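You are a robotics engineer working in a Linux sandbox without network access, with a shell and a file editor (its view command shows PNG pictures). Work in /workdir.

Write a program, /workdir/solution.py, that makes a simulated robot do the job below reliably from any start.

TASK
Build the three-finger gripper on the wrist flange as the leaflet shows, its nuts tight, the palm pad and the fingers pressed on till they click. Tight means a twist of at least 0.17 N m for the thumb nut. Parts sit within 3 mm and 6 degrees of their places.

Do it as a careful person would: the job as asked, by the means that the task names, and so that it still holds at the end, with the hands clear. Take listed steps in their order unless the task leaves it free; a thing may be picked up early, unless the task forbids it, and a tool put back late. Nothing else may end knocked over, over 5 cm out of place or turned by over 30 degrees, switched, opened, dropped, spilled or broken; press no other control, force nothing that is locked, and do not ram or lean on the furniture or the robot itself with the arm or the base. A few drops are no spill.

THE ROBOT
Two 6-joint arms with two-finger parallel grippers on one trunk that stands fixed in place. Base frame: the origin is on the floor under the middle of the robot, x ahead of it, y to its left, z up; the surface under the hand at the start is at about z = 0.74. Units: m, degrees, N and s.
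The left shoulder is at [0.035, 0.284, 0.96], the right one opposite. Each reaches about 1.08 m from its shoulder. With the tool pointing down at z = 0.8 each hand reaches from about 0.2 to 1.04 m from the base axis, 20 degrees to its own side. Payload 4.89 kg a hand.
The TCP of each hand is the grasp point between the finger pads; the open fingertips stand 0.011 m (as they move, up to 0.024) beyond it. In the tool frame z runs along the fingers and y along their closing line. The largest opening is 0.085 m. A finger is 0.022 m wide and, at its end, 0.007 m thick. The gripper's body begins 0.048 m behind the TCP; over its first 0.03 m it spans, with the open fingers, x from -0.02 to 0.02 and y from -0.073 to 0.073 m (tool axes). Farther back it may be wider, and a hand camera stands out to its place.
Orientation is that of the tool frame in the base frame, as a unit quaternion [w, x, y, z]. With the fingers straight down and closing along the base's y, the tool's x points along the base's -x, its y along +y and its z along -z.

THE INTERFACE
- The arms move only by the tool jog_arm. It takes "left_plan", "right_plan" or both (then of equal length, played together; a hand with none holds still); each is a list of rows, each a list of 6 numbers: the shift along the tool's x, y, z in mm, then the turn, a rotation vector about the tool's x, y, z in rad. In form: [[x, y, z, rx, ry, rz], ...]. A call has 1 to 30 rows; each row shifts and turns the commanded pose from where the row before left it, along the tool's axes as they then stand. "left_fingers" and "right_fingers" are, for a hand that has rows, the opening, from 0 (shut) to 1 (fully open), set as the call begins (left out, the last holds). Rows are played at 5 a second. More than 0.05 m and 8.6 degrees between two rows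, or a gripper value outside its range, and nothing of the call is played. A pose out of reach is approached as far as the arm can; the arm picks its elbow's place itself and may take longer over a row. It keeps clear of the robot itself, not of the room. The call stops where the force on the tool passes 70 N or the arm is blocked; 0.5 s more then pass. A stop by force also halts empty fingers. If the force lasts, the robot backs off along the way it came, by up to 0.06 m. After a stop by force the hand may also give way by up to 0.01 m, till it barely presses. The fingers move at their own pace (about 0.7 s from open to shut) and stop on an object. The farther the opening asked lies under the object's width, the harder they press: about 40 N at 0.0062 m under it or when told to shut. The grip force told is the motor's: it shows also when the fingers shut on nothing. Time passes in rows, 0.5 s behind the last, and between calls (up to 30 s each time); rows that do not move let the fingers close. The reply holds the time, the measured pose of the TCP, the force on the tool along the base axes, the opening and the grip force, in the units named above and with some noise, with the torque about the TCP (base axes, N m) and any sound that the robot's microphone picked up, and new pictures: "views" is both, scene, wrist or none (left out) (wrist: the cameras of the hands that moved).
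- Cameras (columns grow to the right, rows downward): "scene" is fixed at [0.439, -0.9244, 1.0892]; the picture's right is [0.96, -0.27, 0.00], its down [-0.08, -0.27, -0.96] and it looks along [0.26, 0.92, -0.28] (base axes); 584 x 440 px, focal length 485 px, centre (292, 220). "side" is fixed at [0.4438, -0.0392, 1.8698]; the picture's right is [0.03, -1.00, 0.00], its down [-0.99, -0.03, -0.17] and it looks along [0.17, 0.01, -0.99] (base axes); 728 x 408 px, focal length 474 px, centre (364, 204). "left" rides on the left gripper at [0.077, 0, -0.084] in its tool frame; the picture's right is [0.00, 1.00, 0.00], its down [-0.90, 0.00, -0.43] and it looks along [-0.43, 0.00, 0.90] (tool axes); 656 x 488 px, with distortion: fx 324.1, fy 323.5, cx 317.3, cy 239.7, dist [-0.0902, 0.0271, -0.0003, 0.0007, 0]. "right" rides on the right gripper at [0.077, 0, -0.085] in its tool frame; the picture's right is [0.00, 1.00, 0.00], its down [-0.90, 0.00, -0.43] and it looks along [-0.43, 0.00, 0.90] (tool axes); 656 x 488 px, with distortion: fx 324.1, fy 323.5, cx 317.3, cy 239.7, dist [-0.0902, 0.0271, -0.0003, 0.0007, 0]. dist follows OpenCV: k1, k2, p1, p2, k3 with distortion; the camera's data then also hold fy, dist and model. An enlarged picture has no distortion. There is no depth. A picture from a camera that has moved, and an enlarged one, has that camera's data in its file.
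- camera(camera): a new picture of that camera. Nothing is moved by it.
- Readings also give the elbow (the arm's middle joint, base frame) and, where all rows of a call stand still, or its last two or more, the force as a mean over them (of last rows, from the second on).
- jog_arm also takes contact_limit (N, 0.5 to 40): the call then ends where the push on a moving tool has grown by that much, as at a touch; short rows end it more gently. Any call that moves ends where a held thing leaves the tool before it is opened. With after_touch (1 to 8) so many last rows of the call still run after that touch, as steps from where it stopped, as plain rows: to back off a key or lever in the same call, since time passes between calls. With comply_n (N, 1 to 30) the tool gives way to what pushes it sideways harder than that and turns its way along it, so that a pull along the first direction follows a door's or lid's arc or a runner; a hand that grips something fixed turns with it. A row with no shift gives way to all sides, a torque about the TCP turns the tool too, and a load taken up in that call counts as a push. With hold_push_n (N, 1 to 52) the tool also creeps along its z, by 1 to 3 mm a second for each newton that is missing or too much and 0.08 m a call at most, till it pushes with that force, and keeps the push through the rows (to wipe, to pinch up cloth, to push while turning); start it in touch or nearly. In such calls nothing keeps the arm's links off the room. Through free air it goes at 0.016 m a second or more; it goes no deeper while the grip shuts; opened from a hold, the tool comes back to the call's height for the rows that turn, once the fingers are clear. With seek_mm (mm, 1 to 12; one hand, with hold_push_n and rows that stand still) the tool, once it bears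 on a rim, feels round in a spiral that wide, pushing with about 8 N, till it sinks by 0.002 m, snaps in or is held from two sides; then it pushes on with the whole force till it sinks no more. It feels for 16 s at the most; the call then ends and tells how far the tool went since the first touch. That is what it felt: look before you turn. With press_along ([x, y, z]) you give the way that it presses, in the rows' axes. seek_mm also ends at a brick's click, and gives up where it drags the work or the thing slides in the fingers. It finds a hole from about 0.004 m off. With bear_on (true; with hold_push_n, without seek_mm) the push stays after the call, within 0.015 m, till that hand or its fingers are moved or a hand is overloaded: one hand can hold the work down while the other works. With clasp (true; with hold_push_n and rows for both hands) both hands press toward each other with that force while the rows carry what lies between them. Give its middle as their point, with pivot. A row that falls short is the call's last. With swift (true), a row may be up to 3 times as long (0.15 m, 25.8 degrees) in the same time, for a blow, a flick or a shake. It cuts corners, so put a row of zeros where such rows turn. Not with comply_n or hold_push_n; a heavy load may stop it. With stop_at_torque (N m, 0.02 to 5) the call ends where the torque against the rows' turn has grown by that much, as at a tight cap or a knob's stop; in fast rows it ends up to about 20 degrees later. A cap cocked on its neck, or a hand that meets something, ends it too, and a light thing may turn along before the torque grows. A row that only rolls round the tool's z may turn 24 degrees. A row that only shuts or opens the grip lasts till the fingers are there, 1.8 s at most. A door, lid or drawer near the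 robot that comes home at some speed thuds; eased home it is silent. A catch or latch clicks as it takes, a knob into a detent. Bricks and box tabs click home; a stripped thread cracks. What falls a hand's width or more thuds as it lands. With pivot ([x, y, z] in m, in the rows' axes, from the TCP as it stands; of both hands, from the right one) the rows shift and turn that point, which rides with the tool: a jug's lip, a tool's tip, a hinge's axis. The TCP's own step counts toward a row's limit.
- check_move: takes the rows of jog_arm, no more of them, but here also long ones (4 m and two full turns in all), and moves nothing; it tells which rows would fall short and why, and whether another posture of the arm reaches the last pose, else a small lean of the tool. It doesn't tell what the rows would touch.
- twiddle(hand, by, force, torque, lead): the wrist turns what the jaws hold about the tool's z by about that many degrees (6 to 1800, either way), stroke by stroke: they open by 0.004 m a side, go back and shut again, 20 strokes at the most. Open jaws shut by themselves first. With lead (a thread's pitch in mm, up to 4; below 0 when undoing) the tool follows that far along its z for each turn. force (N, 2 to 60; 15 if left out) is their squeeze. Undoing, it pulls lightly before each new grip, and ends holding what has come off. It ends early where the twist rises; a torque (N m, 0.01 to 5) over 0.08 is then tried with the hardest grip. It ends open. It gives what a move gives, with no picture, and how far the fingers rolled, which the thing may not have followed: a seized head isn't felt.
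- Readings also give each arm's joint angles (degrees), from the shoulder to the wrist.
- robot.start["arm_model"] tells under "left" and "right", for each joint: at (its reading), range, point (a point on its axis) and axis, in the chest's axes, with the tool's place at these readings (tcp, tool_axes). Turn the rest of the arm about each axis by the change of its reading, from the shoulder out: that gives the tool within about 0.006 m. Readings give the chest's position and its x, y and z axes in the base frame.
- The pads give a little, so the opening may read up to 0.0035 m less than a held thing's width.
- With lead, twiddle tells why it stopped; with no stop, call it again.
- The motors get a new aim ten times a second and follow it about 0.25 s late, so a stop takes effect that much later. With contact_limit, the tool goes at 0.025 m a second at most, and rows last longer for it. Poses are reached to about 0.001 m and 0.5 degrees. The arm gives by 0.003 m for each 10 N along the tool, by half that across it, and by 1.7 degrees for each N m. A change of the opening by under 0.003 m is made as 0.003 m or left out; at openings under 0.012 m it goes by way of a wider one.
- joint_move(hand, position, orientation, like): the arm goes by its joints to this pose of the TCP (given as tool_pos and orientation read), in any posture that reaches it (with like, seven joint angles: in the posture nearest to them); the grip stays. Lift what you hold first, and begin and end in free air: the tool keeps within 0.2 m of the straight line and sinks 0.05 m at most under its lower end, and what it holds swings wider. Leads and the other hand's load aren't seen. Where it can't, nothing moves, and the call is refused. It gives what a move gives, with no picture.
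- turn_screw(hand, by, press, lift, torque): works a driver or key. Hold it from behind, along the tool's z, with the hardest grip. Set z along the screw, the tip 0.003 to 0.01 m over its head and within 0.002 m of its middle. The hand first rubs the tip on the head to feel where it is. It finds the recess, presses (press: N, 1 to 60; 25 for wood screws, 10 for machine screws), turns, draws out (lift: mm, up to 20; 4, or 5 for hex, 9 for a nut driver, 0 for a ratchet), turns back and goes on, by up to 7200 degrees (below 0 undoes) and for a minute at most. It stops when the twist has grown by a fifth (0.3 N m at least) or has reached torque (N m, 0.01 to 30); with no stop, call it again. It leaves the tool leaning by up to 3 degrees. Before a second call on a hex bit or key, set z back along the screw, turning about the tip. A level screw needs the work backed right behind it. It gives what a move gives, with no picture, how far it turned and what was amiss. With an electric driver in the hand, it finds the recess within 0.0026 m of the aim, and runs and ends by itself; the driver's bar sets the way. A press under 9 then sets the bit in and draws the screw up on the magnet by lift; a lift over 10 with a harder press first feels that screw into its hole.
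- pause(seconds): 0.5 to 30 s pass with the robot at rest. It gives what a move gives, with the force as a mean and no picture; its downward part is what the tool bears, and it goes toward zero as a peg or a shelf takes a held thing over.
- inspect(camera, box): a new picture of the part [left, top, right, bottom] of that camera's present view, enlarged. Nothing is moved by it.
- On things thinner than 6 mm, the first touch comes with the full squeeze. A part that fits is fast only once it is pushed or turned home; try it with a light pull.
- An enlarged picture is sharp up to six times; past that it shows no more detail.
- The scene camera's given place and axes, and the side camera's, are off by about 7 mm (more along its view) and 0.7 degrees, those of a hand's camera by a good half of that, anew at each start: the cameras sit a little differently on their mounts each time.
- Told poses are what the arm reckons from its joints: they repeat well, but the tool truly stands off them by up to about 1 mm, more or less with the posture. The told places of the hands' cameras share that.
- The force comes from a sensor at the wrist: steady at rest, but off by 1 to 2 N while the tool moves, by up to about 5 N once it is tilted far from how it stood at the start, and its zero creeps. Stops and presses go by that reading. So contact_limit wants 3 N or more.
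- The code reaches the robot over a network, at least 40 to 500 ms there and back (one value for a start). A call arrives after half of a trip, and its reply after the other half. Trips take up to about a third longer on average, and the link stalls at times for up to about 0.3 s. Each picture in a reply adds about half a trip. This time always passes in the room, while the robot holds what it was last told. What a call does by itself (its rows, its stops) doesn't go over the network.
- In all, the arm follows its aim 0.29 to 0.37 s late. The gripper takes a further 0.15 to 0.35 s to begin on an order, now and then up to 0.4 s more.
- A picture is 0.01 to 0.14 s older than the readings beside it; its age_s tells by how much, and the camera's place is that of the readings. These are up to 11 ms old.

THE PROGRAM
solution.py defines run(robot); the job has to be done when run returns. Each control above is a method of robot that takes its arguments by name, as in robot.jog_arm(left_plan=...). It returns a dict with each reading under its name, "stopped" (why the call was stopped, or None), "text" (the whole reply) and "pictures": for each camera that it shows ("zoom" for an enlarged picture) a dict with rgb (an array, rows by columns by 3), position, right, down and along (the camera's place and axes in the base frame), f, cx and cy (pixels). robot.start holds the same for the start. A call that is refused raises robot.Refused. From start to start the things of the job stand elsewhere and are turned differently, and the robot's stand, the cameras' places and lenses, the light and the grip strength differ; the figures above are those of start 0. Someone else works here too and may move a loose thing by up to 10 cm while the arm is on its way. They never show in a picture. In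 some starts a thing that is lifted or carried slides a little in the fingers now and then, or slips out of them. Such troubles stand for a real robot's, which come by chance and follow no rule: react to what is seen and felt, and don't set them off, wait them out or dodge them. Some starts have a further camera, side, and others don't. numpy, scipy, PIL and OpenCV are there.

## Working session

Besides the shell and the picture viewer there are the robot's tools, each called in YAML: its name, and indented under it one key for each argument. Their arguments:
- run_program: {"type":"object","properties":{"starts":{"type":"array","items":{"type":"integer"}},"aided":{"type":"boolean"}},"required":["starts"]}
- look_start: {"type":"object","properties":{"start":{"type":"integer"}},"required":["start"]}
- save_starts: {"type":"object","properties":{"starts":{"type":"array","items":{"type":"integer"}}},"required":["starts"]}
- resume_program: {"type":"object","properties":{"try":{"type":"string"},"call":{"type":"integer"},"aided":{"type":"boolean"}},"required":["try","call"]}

Start 0 reads:
clock: 0.0
left_tool_pos: [0.5245, 0.1976, 1.1206]
left_orientation: [0.0, 0.0, 1.0, 0.0]
left_ft_force: [0.0, 0.0, 0.0]
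left_ft_torque: [0.0, 0.0, 0.0]
left_finger_gap: 0.0851
left_gripper_force: 0.0
left_joint angles: [10.5, 0.8, 0.0, 92.5, 93.3, 90.0, 10.5]
left_elbow: [0.0641, 0.4122, 1.385]
right_tool_pos: [0.6593, -0.3019, 1.0859]
right_orientation: [0.0, 0.0, 1.0, 0.0]
right_ft_force: [0.0, 0.0, 0.0]
right_ft_torque: [0.0, 0.0, 0.0]
right_finger_gap: 0.0851
right_gripper_force: 0.0
right_joint angles: [-1.5, 14.5, 0.0, 81.9, 96.4, 90.0, -1.5]
right_elbow: [0.1669, -0.4159, 1.371]
chest position: [-0.0002, 0.0, 0.9601]
chest axes: [[1.0, 0.0004, 0.0], [-0.0004, 1.0, 0.0], [0.0, 0.0, 1.0]]
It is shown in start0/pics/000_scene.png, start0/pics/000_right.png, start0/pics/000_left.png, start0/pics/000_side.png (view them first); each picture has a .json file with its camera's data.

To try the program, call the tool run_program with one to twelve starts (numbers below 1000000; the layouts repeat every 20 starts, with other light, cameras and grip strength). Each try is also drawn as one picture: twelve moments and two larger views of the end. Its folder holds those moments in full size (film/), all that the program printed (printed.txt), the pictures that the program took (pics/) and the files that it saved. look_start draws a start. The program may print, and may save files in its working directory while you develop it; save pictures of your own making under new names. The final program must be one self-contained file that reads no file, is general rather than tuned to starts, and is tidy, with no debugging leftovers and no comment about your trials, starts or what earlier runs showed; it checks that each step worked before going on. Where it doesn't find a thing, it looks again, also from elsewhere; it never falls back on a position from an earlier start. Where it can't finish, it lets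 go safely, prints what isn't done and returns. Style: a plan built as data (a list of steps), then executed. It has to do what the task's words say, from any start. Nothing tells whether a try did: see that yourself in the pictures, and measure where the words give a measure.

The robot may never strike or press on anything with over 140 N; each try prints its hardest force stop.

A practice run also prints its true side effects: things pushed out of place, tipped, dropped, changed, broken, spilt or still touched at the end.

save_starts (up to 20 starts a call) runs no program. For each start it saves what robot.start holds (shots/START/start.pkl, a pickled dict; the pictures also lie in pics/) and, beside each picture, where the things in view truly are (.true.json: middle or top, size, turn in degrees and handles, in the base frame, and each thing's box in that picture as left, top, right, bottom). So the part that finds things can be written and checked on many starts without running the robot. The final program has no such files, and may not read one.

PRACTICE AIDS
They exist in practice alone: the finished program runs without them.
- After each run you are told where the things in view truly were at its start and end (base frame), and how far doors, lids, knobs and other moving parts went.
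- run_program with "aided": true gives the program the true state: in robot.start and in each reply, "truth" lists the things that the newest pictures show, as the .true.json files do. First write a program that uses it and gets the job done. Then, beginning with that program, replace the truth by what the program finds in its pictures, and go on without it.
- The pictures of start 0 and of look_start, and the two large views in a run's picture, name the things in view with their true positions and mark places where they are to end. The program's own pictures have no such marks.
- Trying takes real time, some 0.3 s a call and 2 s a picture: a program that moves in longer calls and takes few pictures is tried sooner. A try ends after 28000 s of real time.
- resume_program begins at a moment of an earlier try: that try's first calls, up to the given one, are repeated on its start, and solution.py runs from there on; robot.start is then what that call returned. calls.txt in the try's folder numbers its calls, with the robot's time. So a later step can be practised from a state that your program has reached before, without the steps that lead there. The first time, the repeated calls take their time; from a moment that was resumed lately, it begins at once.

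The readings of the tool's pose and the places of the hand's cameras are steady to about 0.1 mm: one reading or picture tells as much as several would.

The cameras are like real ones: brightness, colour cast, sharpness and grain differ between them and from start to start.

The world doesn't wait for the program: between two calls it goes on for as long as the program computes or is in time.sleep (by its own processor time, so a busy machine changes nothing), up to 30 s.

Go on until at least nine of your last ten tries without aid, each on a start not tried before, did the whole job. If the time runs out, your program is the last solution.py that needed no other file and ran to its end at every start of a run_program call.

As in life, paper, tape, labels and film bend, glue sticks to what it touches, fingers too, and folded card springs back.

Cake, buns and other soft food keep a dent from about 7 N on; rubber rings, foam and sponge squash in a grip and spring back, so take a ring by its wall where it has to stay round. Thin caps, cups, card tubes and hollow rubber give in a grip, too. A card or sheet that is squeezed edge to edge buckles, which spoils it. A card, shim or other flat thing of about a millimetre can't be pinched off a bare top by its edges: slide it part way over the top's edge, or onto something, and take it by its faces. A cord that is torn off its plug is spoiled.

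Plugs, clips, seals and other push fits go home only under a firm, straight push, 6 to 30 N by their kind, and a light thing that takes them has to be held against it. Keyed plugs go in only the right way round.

```bash
cd /workdir; ls -laR . | head -60; cat start0/pics/*.json | head -150; nproc; free -g; python3 -V
```

```text
.:
total 16
drwxr-xr-x  4 agent agent 4096 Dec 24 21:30 .
drwxr-xr-x 22 root  root  4096 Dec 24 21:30 ..
drwxr-xr-x  2 agent agent 4096 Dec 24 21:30 pics
drwxr-xr-x  3 agent agent 4096 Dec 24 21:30 start0

./pics:
total 8
drwxr-xr-x 2 agent agent 4096 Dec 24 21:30 .
drwxr-xr-x 4 agent agent 4096 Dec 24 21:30 ..

./start0:
total 12
drwxr-xr-x 3 agent agent 4096 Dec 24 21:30 .
drwxr-xr-x 4 agent agent 4096 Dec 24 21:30 ..
drwxr-xr-x 2 agent agent 4096 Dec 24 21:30 pics

./start0/pics:
total 1640
drwxr-xr-x 2 agent agent   4096 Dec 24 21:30 .
drwxr-xr-x 3 agent agent   4096 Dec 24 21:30 ..
-rw-r--r-- 1 agent agent    276 Jan  1  1970 000_left.json
-rw-r--r-- 1 agent agent 452947 Jan  1  1970 000_left.png
-rw-r--r-- 1 agent agent    277 Jan  1  1970 000_right.json
-rw-r--r-- 1 agent agent 367290 Jan  1  1970 000_right.png
-rw-r--r-- 1 agent agent    198 Jan  1  1970 000_scene.json
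-rw-r--r-- 1 agent agent 356503 Jan  1  1970 000_scene.png
-rw-r--r-- 1 agent agent    198 Jan  1  1970 000_side.json
-rw-r--r-- 1 agent agent 467569 Jan  1  1970 000_side.png
{"position": [0.4477, 0.1971, 1.2053], "right": [-0.0002, 1.0, -0.0008], "down": [0.9029, 0.0004, 0.4299], "along": [0.4299, -0.0006, -0.9029], "f": 324.1, "cx": 317.3, "cy": 239.7, "fy": 323.5, "dist": [-0.0902, 0.0271, -0.0003, 0.0007, 0], "model": "radial", "age_s": 0.029}{"position": [0.5832, -0.3011, 1.1705], "right": [0.0006, 1.0, -0.0006], "down": [0.9029, -0.0003, 0.4299], "along": [0.4299, -0.0008, -0.9029], "f": 324.1, "cx": 317.3, "cy": 239.7, "fy": 323.5, "dist": [-0.0902, 0.0271, -0.0003, 0.0007, 0], "model": "radial", "age_s": 0.054}{"position": [0.439, -0.9244, 1.0892], "right": [0.9623, -0.2721, 0.0], "down": [-0.0757, -0.2678, -0.9605], "along": [0.2614, 0.9242, -0.2783], "f": 484.8, "cx": 292.0, "cy": 220.0, "age_s": 0.027}{"position": [0.4438, -0.0392, 1.8698], "right": [0.0348, -0.9994, 0.0], "down": [-0.9852, -0.0343, -0.168], "along": [0.1679, 0.0058, -0.9858], "f": 473.8, "cx": 364.0, "cy": 204.0, "age_s": 0.052}2
               total        used        free      shared  buff/cache   available
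Mem:               3           0           3           0           0           3
Swap:              0           0           0
Python 3.13.15
```

View /workdir/start0/pics/000_scene.png

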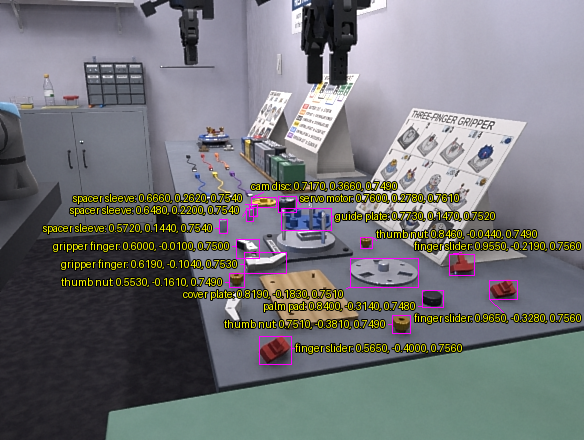

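View /workdir/start0/pics/000_right.png

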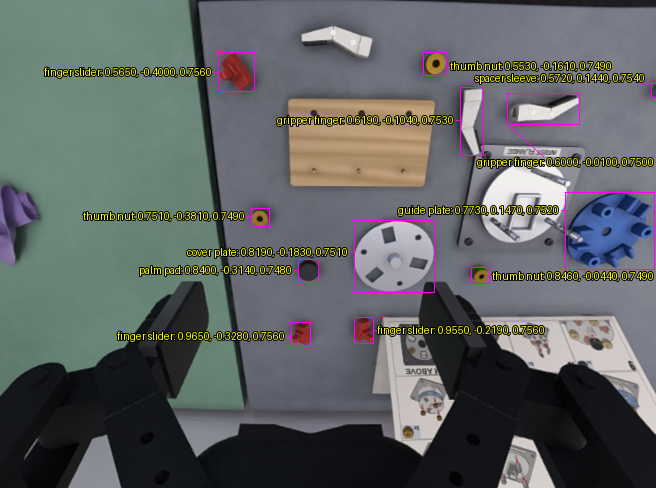

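View /workdir/start0/pics/000_left.png

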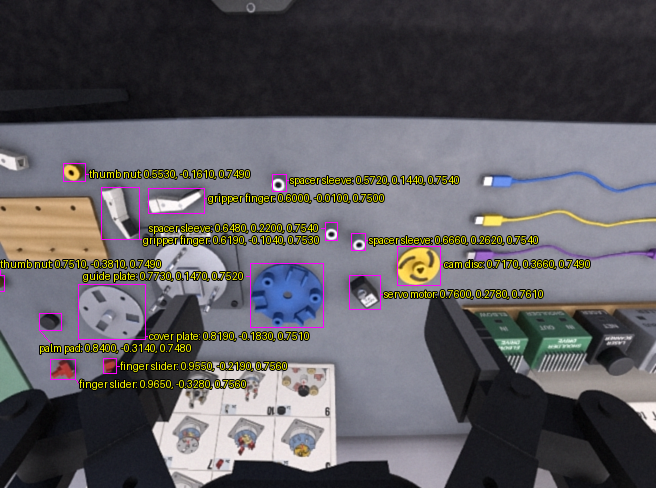

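View /workdir/start0/pics/000_side.png

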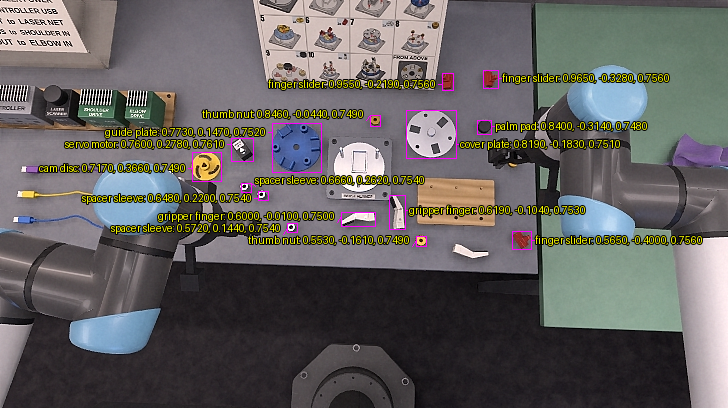

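save_starts:
  starts: [0,1,2,3,4,5,6,7,8,9,10,11,12,13,14,15,16,17,18,19]

```text
shots/0: start.pkl, pics/000_scene.true.json, pics/000_right.true.json, pics/000_left.true.json, pics/000_side.true.json
shots/1: start.pkl, pics/000_scene.true.json, pics/000_right.true.json, pics/000_left.true.json, pics/000_side.true.json
shots/2: start.pkl, pics/000_scene.true.json, pics/000_right.true.json, pics/000_left.true.json, pics/000_side.true.json
shots/3: start.pkl, pics/000_scene.true.json, pics/000_right.true.json, pics/000_left.true.json, pics/000_side.true.json
shots/4: start.pkl, pics/000_scene.true.json, pics/000_right.true.json, pics/000_left.true.json, pics/000_side.true.json
shots/5: start.pkl, pics/000_scene.true.json, pics/000_right.true.json, pics/000_left.true.json, pics/000_side.true.json
shots/6: start.pkl, pics/000_scene.true.json, pics/000_right.true.json, pics/000_left.true.json, pics/000_side.true.json
shots/7: start.pkl, pics/000_scene.true.json, pics/000_right.true.json, pics/000_left.true.json, pics/000_side.true.json
shots/8: start.pkl, pics/000_scene.true.json, pics/000_right.true.json, pics/000_left.true.json, pics/000_side.true.json
shots/9: start.pkl, pics/000_scene.true.json, pics/000_right.true.json, pics/000_left.true.json, pics/000_side.true.json
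shots/10: start.pkl, pics/000_scene.true.json, pics/000_right.true.json, pics/000_left.true.json, pics/000_side.true.json
shots/11: start.pkl, pics/000_scene.true.json, pics/000_right.true.json, pics/000_left.true.json, pics/000_side.true.json
shots/12: start.pkl, pics/000_scene.true.json, pics/000_right.true.json, pics/000_left.true.json, pics/000_side.true.json
shots/13: start.pkl, pics/000_scene.true.json, pics/000_right.true.json, pics/000_left.true.json, pics/000_side.true.json
shots/14: start.pkl, pics/000_scene.true.json, pics/000_right.true.json, pics/000_left.true.json, pics/000_side.true.json
shots/15: start.pkl, pics/000_scene.true.json, pics/000_right.true.json, pics/000_left.true.json, pics/000_side.true.json
shots/16: start.pkl, pics/000_scene.true.json, pics/000_right.true.json, pics/000_left.true.json, pics/000_side.true.json
shots/17: start.pkl, pics/000_scene.true.json, pics/000_right.true.json, pics/000_left.true.json, pics/000_side.true.json
shots/18: start.pkl, pics/000_scene.true.json, pics/000_right.true.json, pics/000_left.true.json, pics/000_side.true.json
shots/19: start.pkl, pics/000_scene.true.json, pics/000_right.true.json, pics/000_left.true.json, pics/000_side.true.json
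```

```bash
cd /workdir; ls -R shots | head -40; cat shots/0/pics/*side*.true.json; python3 -c "
import pickle
d=pickle.load(open('shots/0/start.pkl','rb'))
for k,v in d.items():
    if k!='pictures': print(k, repr(v))
"; pip list 2>/dev/null
```

```text
shots:
0
1
10
11
12
13
14
15
16
17
18
19
2
3
4
5
6
7
8
9

shots/0:
pics
start.pkl

shots/0/pics:
000_left.json
000_left.png
000_left.true.json
000_right.json
000_right.png
000_right.true.json
000_scene.json
000_scene.png
000_scene.true.json
000_side.json
000_side.png
000_side.true.json

{"time_s": 0.0, "things": [{"name": "servo motor", "centre": [0.76, 0.278, 0.761], "size": [0.028, 0.046, 0.043], "yaw": -52.0, "tilt": 0, "foot_top_z": [0.74, 0.783], "box": [231, 138, 253, 161]}, {"name": "spacer sleeve", "centre": [0.648, 0.22, 0.754], "size": [0.018, 0.018, 0.028], "yaw": 179.0, "tilt": 0, "foot_top_z": [0.74, 0.768], "box": [258, 191, 268, 200]}, {"name": "spacer sleeve", "centre": [0.572, 0.144, 0.754], "size": [0.018, 0.018, 0.028], "yaw": -96.0, "tilt": 0, "foot_top_z": [0.74, 0.768], "box": [287, 223, 297, 232]}, {"name": "spacer sleeve", "centre": [0.666, 0.262, 0.754], "size": [0.018, 0.018, 0.028], "yaw": 47.0, "tilt": 0, "foot_top_z": [0.74, 0.768], "box": [241, 183, 251, 192]}, {"name": "guide plate", "centre": [0.773, 0.147, 0.752], "size": [0.122, 0.122, 0.025], "yaw": -172.0, "tilt": 0, "foot_top_z": [0.74, 0.765], "box": [272, 123, 321, 172]}, {"name": "cam disc", "centre": [0.717, 0.366, 0.749], "size": [0.071, 0.07, 0.018], "yaw": 161.0, "tilt": 0, "foot_top_z": [0.74, 0.758], "box": [192, 152, 221, 181]}, {"name": "finger slider", "centre": [0.565, -0.4, 0.756], "size": [0.02, 0.038, 0.037], "yaw": 123.0, "tilt": 35, "foot_top_z": [0.735, 0.777], "box": [512, 231, 531, 249]}, {"name": "finger slider",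 "centre": [0.965, -0.328, 0.756], "size": [0.02, 0.038, 0.037], "yaw": 94.0, "tilt": 35, "foot_top_z": [0.735, 0.777], "box": [483, 70, 498, 88]}, {"name": "finger slider", "centre": [0.955, -0.219, 0.756], "size": [0.02, 0.038, 0.037], "yaw": -96.0, "tilt": 35, "foot_top_z": [0.735, 0.777], "box": [442, 73, 453, 90]}, {"name": "cover plate", "centre": [0.819, -0.183, 0.751], "size": [0.122, 0.122, 0.021], "yaw": -13.0, "tilt": 0, "foot_top_z": [0.74, 0.761], "box": [406, 110, 456, 158]}, {"name": "thumb nut", "centre": [0.846, -0.044, 0.749], "size": [0.024, 0.024, 0.018], "yaw": -114.0, "tilt": 0, "foot_top_z": [0.74, 0.758], "box": [370, 115, 380, 126]}, {"name": "thumb nut", "centre": [0.751, -0.381, 0.749], "size": [0.024, 0.024, 0.018], "yaw": 15.0, "tilt": 0, "foot_top_z": [0.74, 0.758]}, {"name": "thumb nut", "centre": [0.553, -0.161, 0.749], "size": [0.024, 0.024, 0.018], "yaw": -168.0, "tilt": 0, "foot_top_z": [0.74, 0.758], "box": [416, 236, 426, 246]}, {"name": "palm pad", "centre": [0.84, -0.314, 0.748], "size": [0.031, 0.031, 0.015], "yaw": -80.0, "tilt": 0, "foot_top_z": [0.74, 0.755], "box": [477, 120, 491, 134]}, {"name": "gripper finger", "centre": [0.6, -0.01, 0.75], "size": [0.022, 0.026, 0.08], "yaw": 98.0, "tilt": 92, "foot_top_z": [0.738, 0.762], "box": [341, 212, 375, 226]}, {"name": "gripper finger", "centre": [0.619, -0.104, 0.753], "size": [0.022, 0.026, 0.08], "yaw": -82.0, "tilt": 90, "foot_top_z": [0.738, 0.769], "box": [389, 195, 405, 229]}]}stopped None
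text 'clock: 0.0\nleft_tool_pos: [0.5245, 0.1976, 1.1206]\nleft_orientation: [0.0, 0.0, 1.0, 0.0]\nleft_ft_force: [0.0, 0.0, 0.0]\nleft_ft_torque: [0.0, 0.0, 0.0]\nleft_finger_gap: 0.0851\nleft_gripper_force: 0.0\nleft_joint angles: [10.5, 0.8, 0.0, 92.5, 93.3, 90.0, 10.5]\nleft_elbow: [0.0641, 0.4122, 1.385]\nright_tool_pos: [0.6593, -0.3019, 1.0859]\nright_orientation: [0.0, 0.0, 1.0, 0.0]\nright_ft_force: [0.0, 0.0, 0.0]\nright_ft_torque: [0.0, 0.0, 0.0]\nright_finger_gap: 0.0851\nright_gripper_force: 0.0\nright_joint angles: [-1.5, 14.5, 0.0, 81.9, 96.4, 90.0, -1.5]\nright_elbow: [0.1669, -0.4159, 1.371]\nchest position: [-0.0002, 0.0, 0.9601]\nchest axes: [[1.0, 0.0004, 0.0], [-0.0004, 1.0, 0.0], [0.0, 0.0, 1.0]]'
clock 0.0
left_tool_pos [0.5245, 0.1976, 1.1206]
left_orientation [0.0, 0.0, 1.0, 0.0]
left_ft_force [0.0, 0.0, 0.0]
left_ft_torque [0.0, 0.0, 0.0]
left_finger_gap 0.0851
left_gripper_force 0.0
left_joint angles [10.5, 0.8, 0.0, 92.5, 93.3, 90.0, 10.5]
left_elbow [0.0641, 0.4122, 1.385]
right_tool_pos [0.6593, -0.3019, 1.0859]
right_orientation [0.0, 0.0, 1.0, 0.0]
right_ft_force [0.0, 0.0, 0.0]
right_ft_torque [0.0, 0.0, 0.0]
right_finger_gap 0.0851
right_gripper_force 0.0
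right_joint angles [-1.5, 14.5, 0.0, 81.9, 96.4, 90.0, -1.5]
right_elbow [0.1669, -0.4159, 1.371]
chest position [-0.0002, 0.0, 0.9601]
chest axes [[1.0, 0.0004, 0.0], [-0.0004, 1.0, 0.0], [0.0, 0.0, 1.0]]
arm_model {'left': {'at': [10.51, 0.81, 0.0, 92.48, 93.31, 89.99, 10.53], 'range': [[-170.0, 170.0], [-95.0, 112.0], [0.0, 0.0], [2.0, 164.0], [-66.0, 273.0], [-170.0, 170.0], [-175.0, 175.0]], 'point': [[0.06, 0.42, 0.0], [0.0348, 0.2843, 0.0], [0.0348, 0.2843, 0.0], [0.0646, 0.412, 0.425], [0.4494, 0.3406, 0.4025], [0.4263, 0.2158, 0.4025], [0.5246, 0.1975, 0.3025]], 'axis': [[0.0, 0.0, -1.0], [0.1824, 0.9832, 0.0], [0.0, 0.0, 0.0], [0.1824, 0.9832, 0.0], [-0.1824, -0.9832, 0.0], [0.9832, -0.1824, 0.0004], [-0.0004, 0.0003, 1.0]], 'slides': [False, False, False, False, False, False, False], 'tcp': [0.5247, 0.1975, 0.1605], 'tool_axes': [[-1.0, -0.0004, -0.0004], [-0.0004, 1.0, -0.0003], [0.0004, -0.0003, -1.0]]}, 'right': {'at': [-1.55, 14.49, 0.0, 81.89, 96.38, 90.0, -1.51], 'range': [[-170.0, 170.0], [-95.0, 112.0], [0.0, 0.0], [2.0, 164.0], [-66.0, 273.0], [-170.0, 170.0], [-175.0, 175.0]], 'point': [[0.06, -0.42, 0.0], [0.0637, -0.2821, 0.0], [0.0637, -0.2821, 0.0], [0.1665, -0.4159, 0.4115], [0.5559, -0.4264, 0.368], [0.5593, -0.2994, 0.368], [0.6593, -0.3021, 0.268]], 'axis': [[0.0, 0.0, 1.0], [0.027, 0.9996, 0.0], [0.0, 0.0, 0.0], [0.027, 0.9996, 0.0], [-0.027, -0.9996, 0.0], [-0.9996, 0.027, -0.0001], [0.0001, -0.0001, -1.0]], 'slides': [False, False, False, False, False, False, False], 'tcp': [0.6593, -0.3021, 0.1259], 'tool_axes': [[-1.0, 0.0005, -0.0001], [0.0005, 1.0, -0.0001], [0.0001, -0.0001, -1.0]]}}
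```

```bash
cd /workdir; python3 -c "
from PIL import Image
import numpy as np
for a in range(2):
    W=Image.new('RGB',(728*2,300*5))
    for i in range(10):
        import os
        p=f'shots/{a*10+i}/pics/000_side.png'
        W.paste(Image.open(p).crop((0,0,728,300)),((i%2)*728,(i//2)*300))
    W.save(f'/tmp/side{a}.png')
"; python3 -c "
import cv2, scipy, numpy; print(cv2.__version__, scipy.__version__, numpy.__version__)"; which gcc g++; python3 -c "import matplotlib"; python3 -c "import mujoco"; python3 -c "import torch"
```

```text
4.12.0 1.16.1 2.3.5which: no gcc in (/usr/local/sbin:/usr/local/bin:/usr/sbin:/usr/bin:/sbin:/bin)
which: no g++ in (/usr/local/sbin:/usr/local/bin:/usr/sbin:/usr/bin:/sbin:/bin)
Traceback (most recent call last):
  File "<string>", line 1, in <module>
    import matplotlib
ModuleNotFoundError: No module named 'matplotlib'
Traceback (most recent call last):
  File "<string>", line 1, in <module>
    import torch
ModuleNotFoundError: No module named 'torch'
```

View /tmp/side0.png

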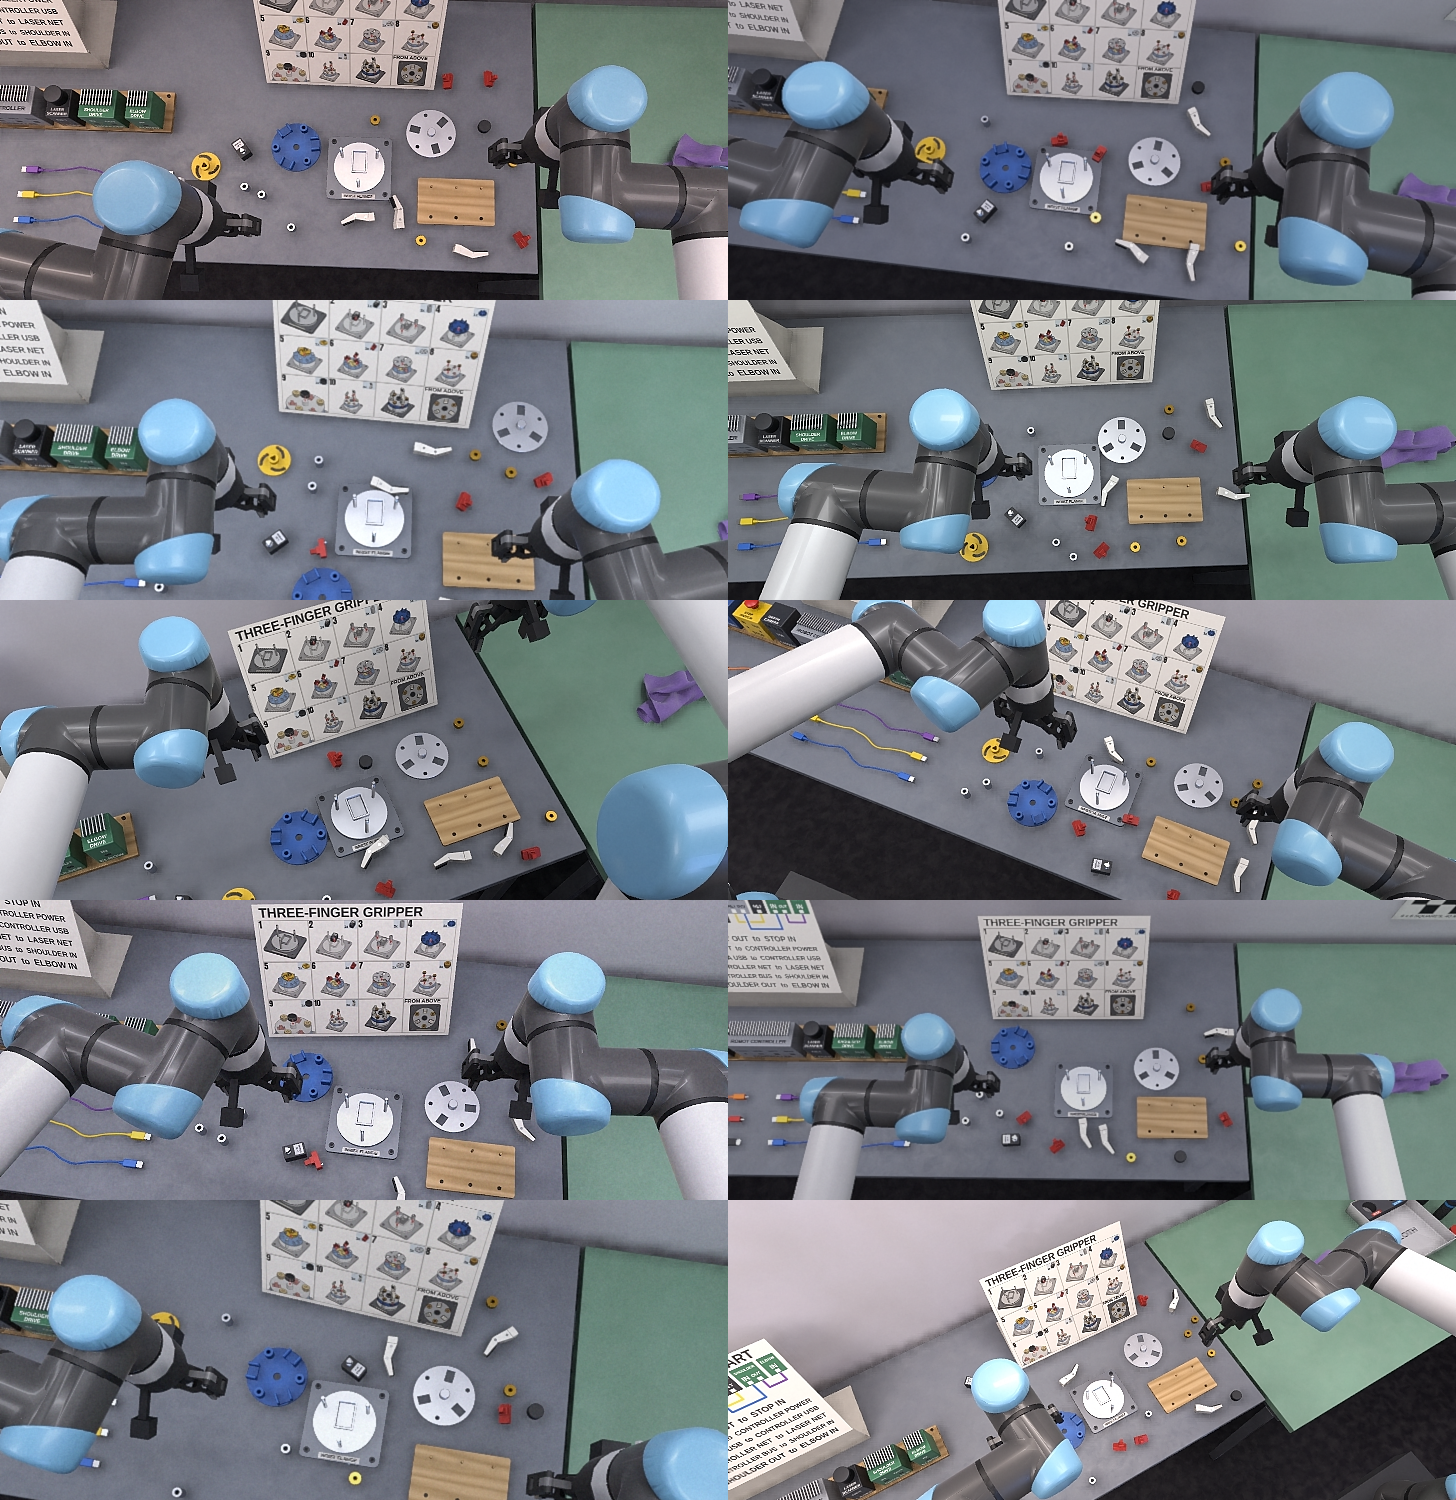

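View /tmp/side1.png

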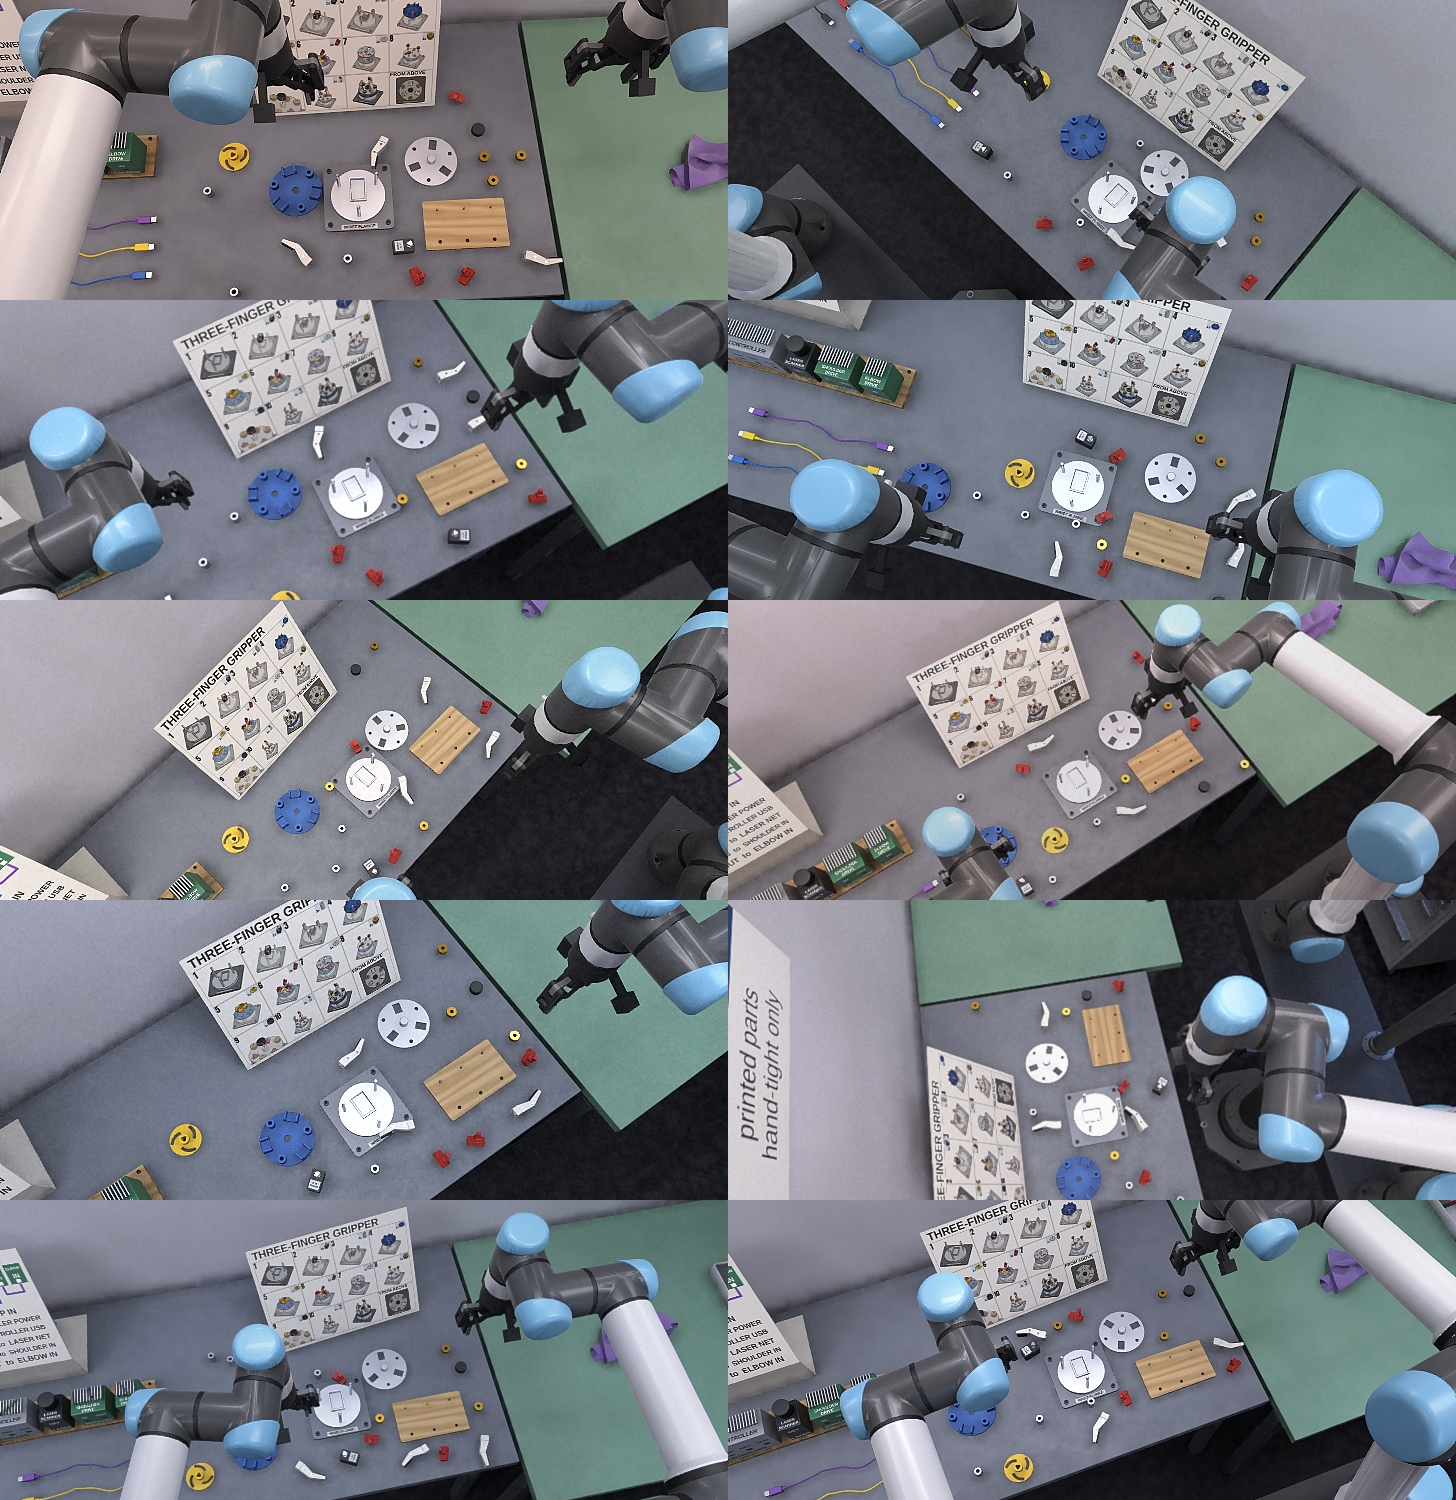

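```bash
cd /workdir; mkdir -p dev; cat > dev/base.py <<'EOF'
import math
import numpy as np
import cv2
from scipy.spatial.transform import Rotation as Rot

def quat_to_R(q):
    return Rot.from_quat([q[1], q[2], q[3], q[0]]).as_matrix()
def R_to_quat(R):
    x, y, z, w = Rot.from_matrix(R).as_quat()
    return [float(w), float(x), float(y), float(z)]
def Rz(d): return Rot.from_euler('z', d, degrees=True).as_matrix()
def Ry(d): return Rot.from_euler('y', d, degrees=True).as_matrix()
def Rx(d): return Rot.from_euler('x', d, degrees=True).as_matrix()
DOWN = np.diag([-1., 1., -1.])
class Arm:
    def __init__(s, robot, hand):
        s.robot, s.hand = robot, hand
        s.read(robot.start); s.cp, s.cR = s.p.copy(), s.R.copy()
    def read(s, r):
        s.last = r
        s.p = np.array(r[s.hand+'_tool_pos']); s.R = quat_to_R(r[s.hand+'_orientation'])
        s.gap = r[s.hand+'_finger_gap']; s.f = np.array(r[s.hand+'_ft_force']); s.t = np.array(r[s.hand+'_ft_torque'])
    def rows(s, p, R, step=0.03, rstep=8.0):
        p = np.array(p, float)
        rv = Rot.from_matrix(s.cR.T @ R).as_rotvec()
        n = max(1, int(math.ceil(max(np.linalg.norm(p-s.cp)/step, np.degrees(np.linalg.norm(rv))/rstep))))
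        out = []; Rc = s.cR.copy()
        for i in range(n):
            out.append([float(v) for v in list(Rc.T @ (p-s.cp)/n*1000)+list(rv/n)])
            Rc = Rc @ Rot.from_rotvec(rv/n).as_matrix()
        return out
    def jog(s, rows, fingers=None, **kw):
        a = {s.hand+'_plan': rows}
        if fingers is not None: a[s.hand+'_fingers'] = float(fingers)
        r = s.robot.jog_arm(**a, **kw); s.read(r); return r
    def move(s, p, R=None, step=0.03, fingers=None, **kw):
        R = s.cR if R is None else R
        rows = s.rows(p, R, step)
        for i in range(0, len(rows), 30):
            r = s.jog(rows[i:i+30], fingers, **kw)
            if r['stopped']:
                print('STOP', r['stopped']); s.cp, s.cR = s.p.copy(), s.R.copy(); return r
        s.cp, s.cR = np.array(p, float), R.copy()
        return r
EOF
cat dev/base.py > solution.py; cat >> solution.py <<'EOF'
def run(robot):
    R = Arm(robot, 'right'); L = Arm(robot, 'left')
    L.move([0.5,0.4,1.1])
    r = R.move([0.78,-0.03,1.05], DOWN @ Ry(-25))
    print(r['text'])
    r = robot.camera(camera='right')
    print(r['text'])
    print({k:(v if k!='rgb' else v.shape) for k,v in r['pictures']['right'].items()})
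    r = robot.inspect(camera='right', box=[160,60,500,320])
    print(r['text'])
    print({k:(v if k!='rgb' else v.shape) for k,v in r['pictures']['zoom'].items()})
    r = robot.inspect(camera='scene', box=[350,90,560,280])
    r = robot.inspect(camera='side', box=[240,0,460,110])
EOF
```

```text
(no output)
```

run_program:
  starts: [0]

```text
start 0: the program ran to its end; ended at 6 s after 6 calls; force stops 0; side effects: none; picture: runs/002_start0/film.png
truly, at the start (base frame, m): servo motor middle [0.76, 0.278, 0.761], turned -52.0 degrees; spacer sleeve middle [0.648, 0.22, 0.754], turned 179.0 degrees; spacer sleeve middle [0.572, 0.144, 0.754], turned -96.0 degrees; spacer sleeve middle [0.666, 0.262, 0.754], turned 47.0 degrees; guide plate middle [0.773, 0.147, 0.752], turned -172.0 degrees; cam disc middle [0.717, 0.366, 0.749], turned 161.0 degrees; finger slider middle [0.565, -0.4, 0.756], turned 123.0 degrees; finger slider middle [0.965, -0.328, 0.756], turned 94.0 degrees; finger slider middle [0.955, -0.219, 0.756], turned -96.0 degrees; cover plate middle [0.819, -0.183, 0.751], turned -13.0 degrees; thumb nut middle [0.846, -0.044, 0.749], turned -114.0 degrees; thumb nut middle [0.751, -0.381, 0.749], turned 15.0 degrees; thumb nut middle [0.553, -0.161, 0.749], turned -168.0 degrees; palm pad middle [0.84, -0.314, 0.748], turned -80.0 degrees; gripper finger middle [0.6, -0.01, 0.75], turned 98.0 degrees; gripper finger middle [0.619, -0.104, 0.753], turned -82.0 degrees
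truly, at the end (base frame, m): servo motor middle [0.76, 0.278, 0.761], turned -52.0 degrees; spacer sleeve middle [0.648, 0.22, 0.754], turned 179.0 degrees; spacer sleeve middle [0.572, 0.144, 0.754], turned -96.0 degrees; spacer sleeve middle [0.666, 0.262, 0.754], turned 47.0 degrees; guide plate middle [0.773, 0.147, 0.752], turned -172.0 degrees; cam disc middle [0.717, 0.366, 0.749], turned 161.0 degrees; finger slider middle [0.565, -0.4, 0.756], turned 123.0 degrees; finger slider middle [0.965, -0.328, 0.756], turned 94.0 degrees; finger slider middle [0.955, -0.219, 0.756], turned -96.0 degrees; cover plate middle [0.819, -0.183, 0.751], turned -13.0 degrees; thumb nut middle [0.846, -0.044, 0.749], turned -114.0 degrees; thumb nut middle [0.751, -0.381, 0.749], turned 15.0 degrees; thumb nut middle [0.553, -0.161, 0.749], turned -168.0 degrees; palm pad middle [0.84, -0.314, 0.748], turned -80.0 degrees; gripper finger middle [0.6, -0.01, 0.75], turned 98.0 degrees; gripper finger middle [0.619, -0.104, 0.753], turned -82.0 degrees
clock: 5.1
left_tool_pos: [0.5002, 0.4002, 1.1004]
left_orientation: [0.0, 0.0, 1.0, 0.0]
left_ft_force: [0.1, -1.0, 0.3]
left_ft_torque: [0.15, 0.01, 0.01]
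left_finger_gap: 0.0851
left_gripper_force: 0.1
left_joint angles: [-15.1, -9.6, 0.0, 104.9, 95.4, 90.0, -15.0]
left_elbow: [-0.0058, 0.3951, 1.379]
right_tool_pos: [0.7799, -0.0299, 1.0503]
right_orientation: [0.216, 0.001, 0.976, 0.001]
right_ft_force: [-0.3, 0.1, -0.4]
right_ft_torque: [0.03, -0.08, 0.02]
right_finger_gap: 0.0851
right_gripper_force: 0.1
right_joint angles: [21.7, 34.7, 0.0, 66.9, 125.0, 98.9, 19.9]
right_elbow: [0.283, -0.3238, 1.3089]
right joints allow a turn about the tool's z of: [150.0, -190.0]
chest position: [-0.0002, 0.0, 0.9601]
chest axes: [[1.0, 0.0001, 0.0], [-0.0001, 1.0, 0.0], [0.0, 0.0, 1.0]]
taken
{'position': array([ 0.6747, -0.0292,  1.0946]), 'right': array([0.0015, 1.    , 0.0017]), 'down': array([ 0.6374, -0.0022,  0.7705]), 'along': array([ 7.705e-01, -1.000e-04, -6.374e-01]), 'f': 324.1, 'cx': 317.3, 'cy': 239.7, 'fy': 323.5, 'dist': array([-0.0902,  0.0271, -0.0003,  0.0007,  0.    ]), 'model': 'radial', 'age_s': 0.047, 'rgb': (488, 656, 3)}
1.80 times; it has an f, cx and cy of its own
{'position': array([ 0.6747, -0.0295,  1.0945]), 'right': array([0.0014, 1.    , 0.0021]), 'down': array([ 0.6373, -0.0025,  0.7706]), 'along': array([ 7.706e-01,  3.000e-04, -6.373e-01]), 'f': 582.1, 'cx': 303.6, 'cy': 339.5, 'age_s': 0.047, 'rgb': (489, 656, 3)}
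```

```bash
cd /workdir; ls -R runs/002_start0; cat runs/002_start0/calls.txt
```

```text
runs/002_start0:
calls.txt
film
film.png
pics
printed.txt
solution.py

runs/002_start0/film:
00_0s.png
01_0s.png
02_0s.png
03_5s.png
04_5s.png
05_5s.png
06_5s.png
07_5s.png
08_5s.png
09_6s.png
10_6s.png
11_6s.png

runs/002_start0/pics:
000_left.json
000_left.png
000_right.json
000_right.png
000_scene.json
000_scene.png
000_side.json
000_side.png
004_right.json
004_right.png
005_zoom.json
005_zoom.png
006_zoom.json
006_zoom.png
007_zoom.json
007_zoom.png
1 2.2 s jog_arm
2 5.1 s jog_arm
3 5.3 s camera
4 5.6 s inspect
5 5.9 s inspect
6 6.2 s inspect
```

View /workdir/runs/002_start0/pics/004_right.png

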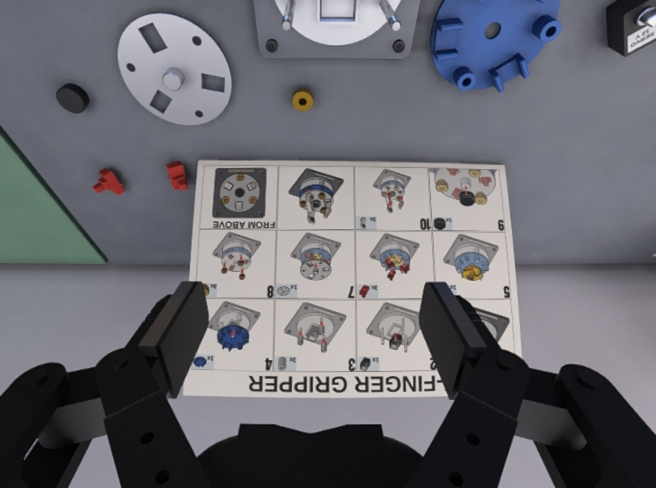

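View /workdir/runs/002_start0/pics/005_zoom.png

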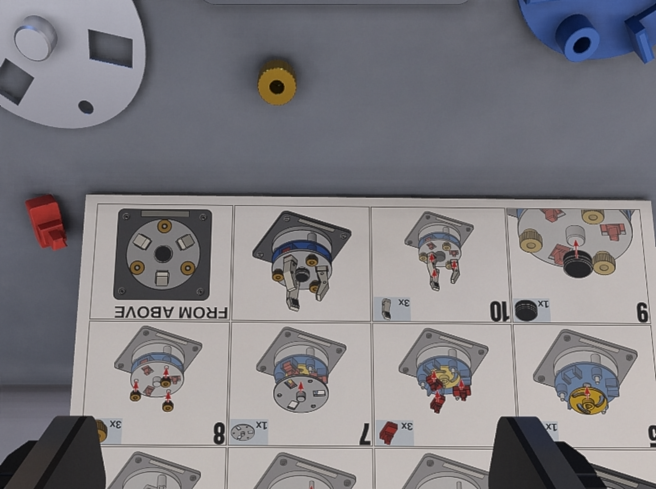

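```bash
cd /workdir; cat dev/base.py > solution.py; cat >> solution.py <<'EOF'
def run(robot):
    R = Arm(robot, 'right'); L = Arm(robot, 'left')
    L.move([0.5,0.4,1.1])
    r = R.move([0.78,-0.03,1.05], DOWN @ Ry(-25))
    r = R.move([0.80,-0.03,1.07], DOWN @ Ry(-45))
    r = robot.camera(camera='right')
    pic = r['pictures']['right']
    from PIL import Image
    ims=[]
    # panel centres in 3D
    c0=dict(position=np.array([ 0.6747, -0.0292,  1.0946]))
    for j in range(3):
        for i in range(4):
            pass
    for y in (60,130,200):
        for x in (170,250,330,410):
            r = robot.inspect(camera='right', box=[x-10,y-10,x+100,y+72])
EOF
```

```text
(no output)
```

run_program:
  starts: [0]

```text
start 0: the program ran to its end; ended at 11 s after 16 calls; force stops 0; side effects: none; picture: runs/003_start0/film.png
truly, at the start (base frame, m): servo motor middle [0.76, 0.278, 0.761], turned -52.0 degrees; spacer sleeve middle [0.648, 0.22, 0.754], turned 179.0 degrees; spacer sleeve middle [0.572, 0.144, 0.754], turned -96.0 degrees; spacer sleeve middle [0.666, 0.262, 0.754], turned 47.0 degrees; guide plate middle [0.773, 0.147, 0.752], turned -172.0 degrees; cam disc middle [0.717, 0.366, 0.749], turned 161.0 degrees; finger slider middle [0.565, -0.4, 0.756], turned 123.0 degrees; finger slider middle [0.965, -0.328, 0.756], turned 94.0 degrees; finger slider middle [0.955, -0.219, 0.756], turned -96.0 degrees; cover plate middle [0.819, -0.183, 0.751], turned -13.0 degrees; thumb nut middle [0.846, -0.044, 0.749], turned -114.0 degrees; thumb nut middle [0.751, -0.381, 0.749], turned 15.0 degrees; thumb nut middle [0.553, -0.161, 0.749], turned -168.0 degrees; palm pad middle [0.84, -0.314, 0.748], turned -80.0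 degrees; gripper finger middle [0.6, -0.01, 0.75], turned 98.0 degrees; gripper finger middle [0.619, -0.104, 0.753], turned -82.0 degrees
truly, at the end (base frame, m): servo motor middle [0.76, 0.278, 0.761], turned -52.0 degrees; spacer sleeve middle [0.648, 0.22, 0.754], turned 179.0 degrees; spacer sleeve middle [0.572, 0.144, 0.754], turned -96.0 degrees; spacer sleeve middle [0.666, 0.262, 0.754], turned 47.0 degrees; guide plate middle [0.773, 0.147, 0.752], turned -172.0 degrees; cam disc middle [0.717, 0.366, 0.749], turned 161.0 degrees; finger slider middle [0.565, -0.4, 0.756], turned 123.0 degrees; finger slider middle [0.965, -0.328, 0.756], turned 94.0 degrees; finger slider middle [0.955, -0.219, 0.756], turned -96.0 degrees; cover plate middle [0.819, -0.183, 0.751], turned -13.0 degrees; thumb nut middle [0.846, -0.044, 0.749], turned -114.0 degrees; thumb nut middle [0.751, -0.381, 0.749], turned 15.0 degrees; thumb nut middle [0.553, -0.161, 0.749], turned -168.0 degrees; palm pad middle [0.84, -0.314, 0.748], turned -80.0 degrees; gripper finger middle [0.6, -0.01, 0.75], turned 98.0 degrees; gripper finger middle [0.619, -0.104, 0.753], turned -82.0 degrees
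```

```bash
cd /workdir; cat > dev/mont.py <<'EOF'
import sys
from PIL import Image
def mont(files, out, cols=2, rot=0, scale=1.0):
    ims=[Image.open(f).convert('RGB').rotate(rot, expand=True) for f in files]
    ims=[i.resize((int(i.width*scale),int(i.height*scale)), Image.LANCZOS) for i in ims]
    w=max(i.width for i in ims); h=max(i.height for i in ims)
    rows=(len(ims)+cols-1)//cols
    W=Image.new('RGB',(w*cols,h*rows))
    for k,i in enumerate(ims): W.paste(i,((k%cols)*w,(k//cols)*h))
    W.save(out)
if __name__=='__main__':
    mont(sys.argv[5:], sys.argv[1], int(sys.argv[2]), int(sys.argv[3]), float(sys.argv[4]))
EOF
ls runs/003_start0/pics/*.png; python3 dev/mont.py /tmp/a.png 4 180 0.75 $(ls runs/003_start0/pics/*zoom.png | sort -r)
```

```text
runs/003_start0/pics/000_left.png
runs/003_start0/pics/000_right.png
runs/003_start0/pics/000_scene.png
runs/003_start0/pics/000_side.png
runs/003_start0/pics/005_right.png
runs/003_start0/pics/006_zoom.png
runs/003_start0/pics/007_zoom.png
runs/003_start0/pics/008_zoom.png
runs/003_start0/pics/009_zoom.png
runs/003_start0/pics/010_zoom.png
runs/003_start0/pics/011_zoom.png
runs/003_start0/pics/012_zoom.png
runs/003_start0/pics/013_zoom.png
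runs/003_start0/pics/014_zoom.png
runs/003_start0/pics/015_zoom.png
runs/003_start0/pics/016_zoom.png
runs/003_start0/pics/018_zoom.png
```

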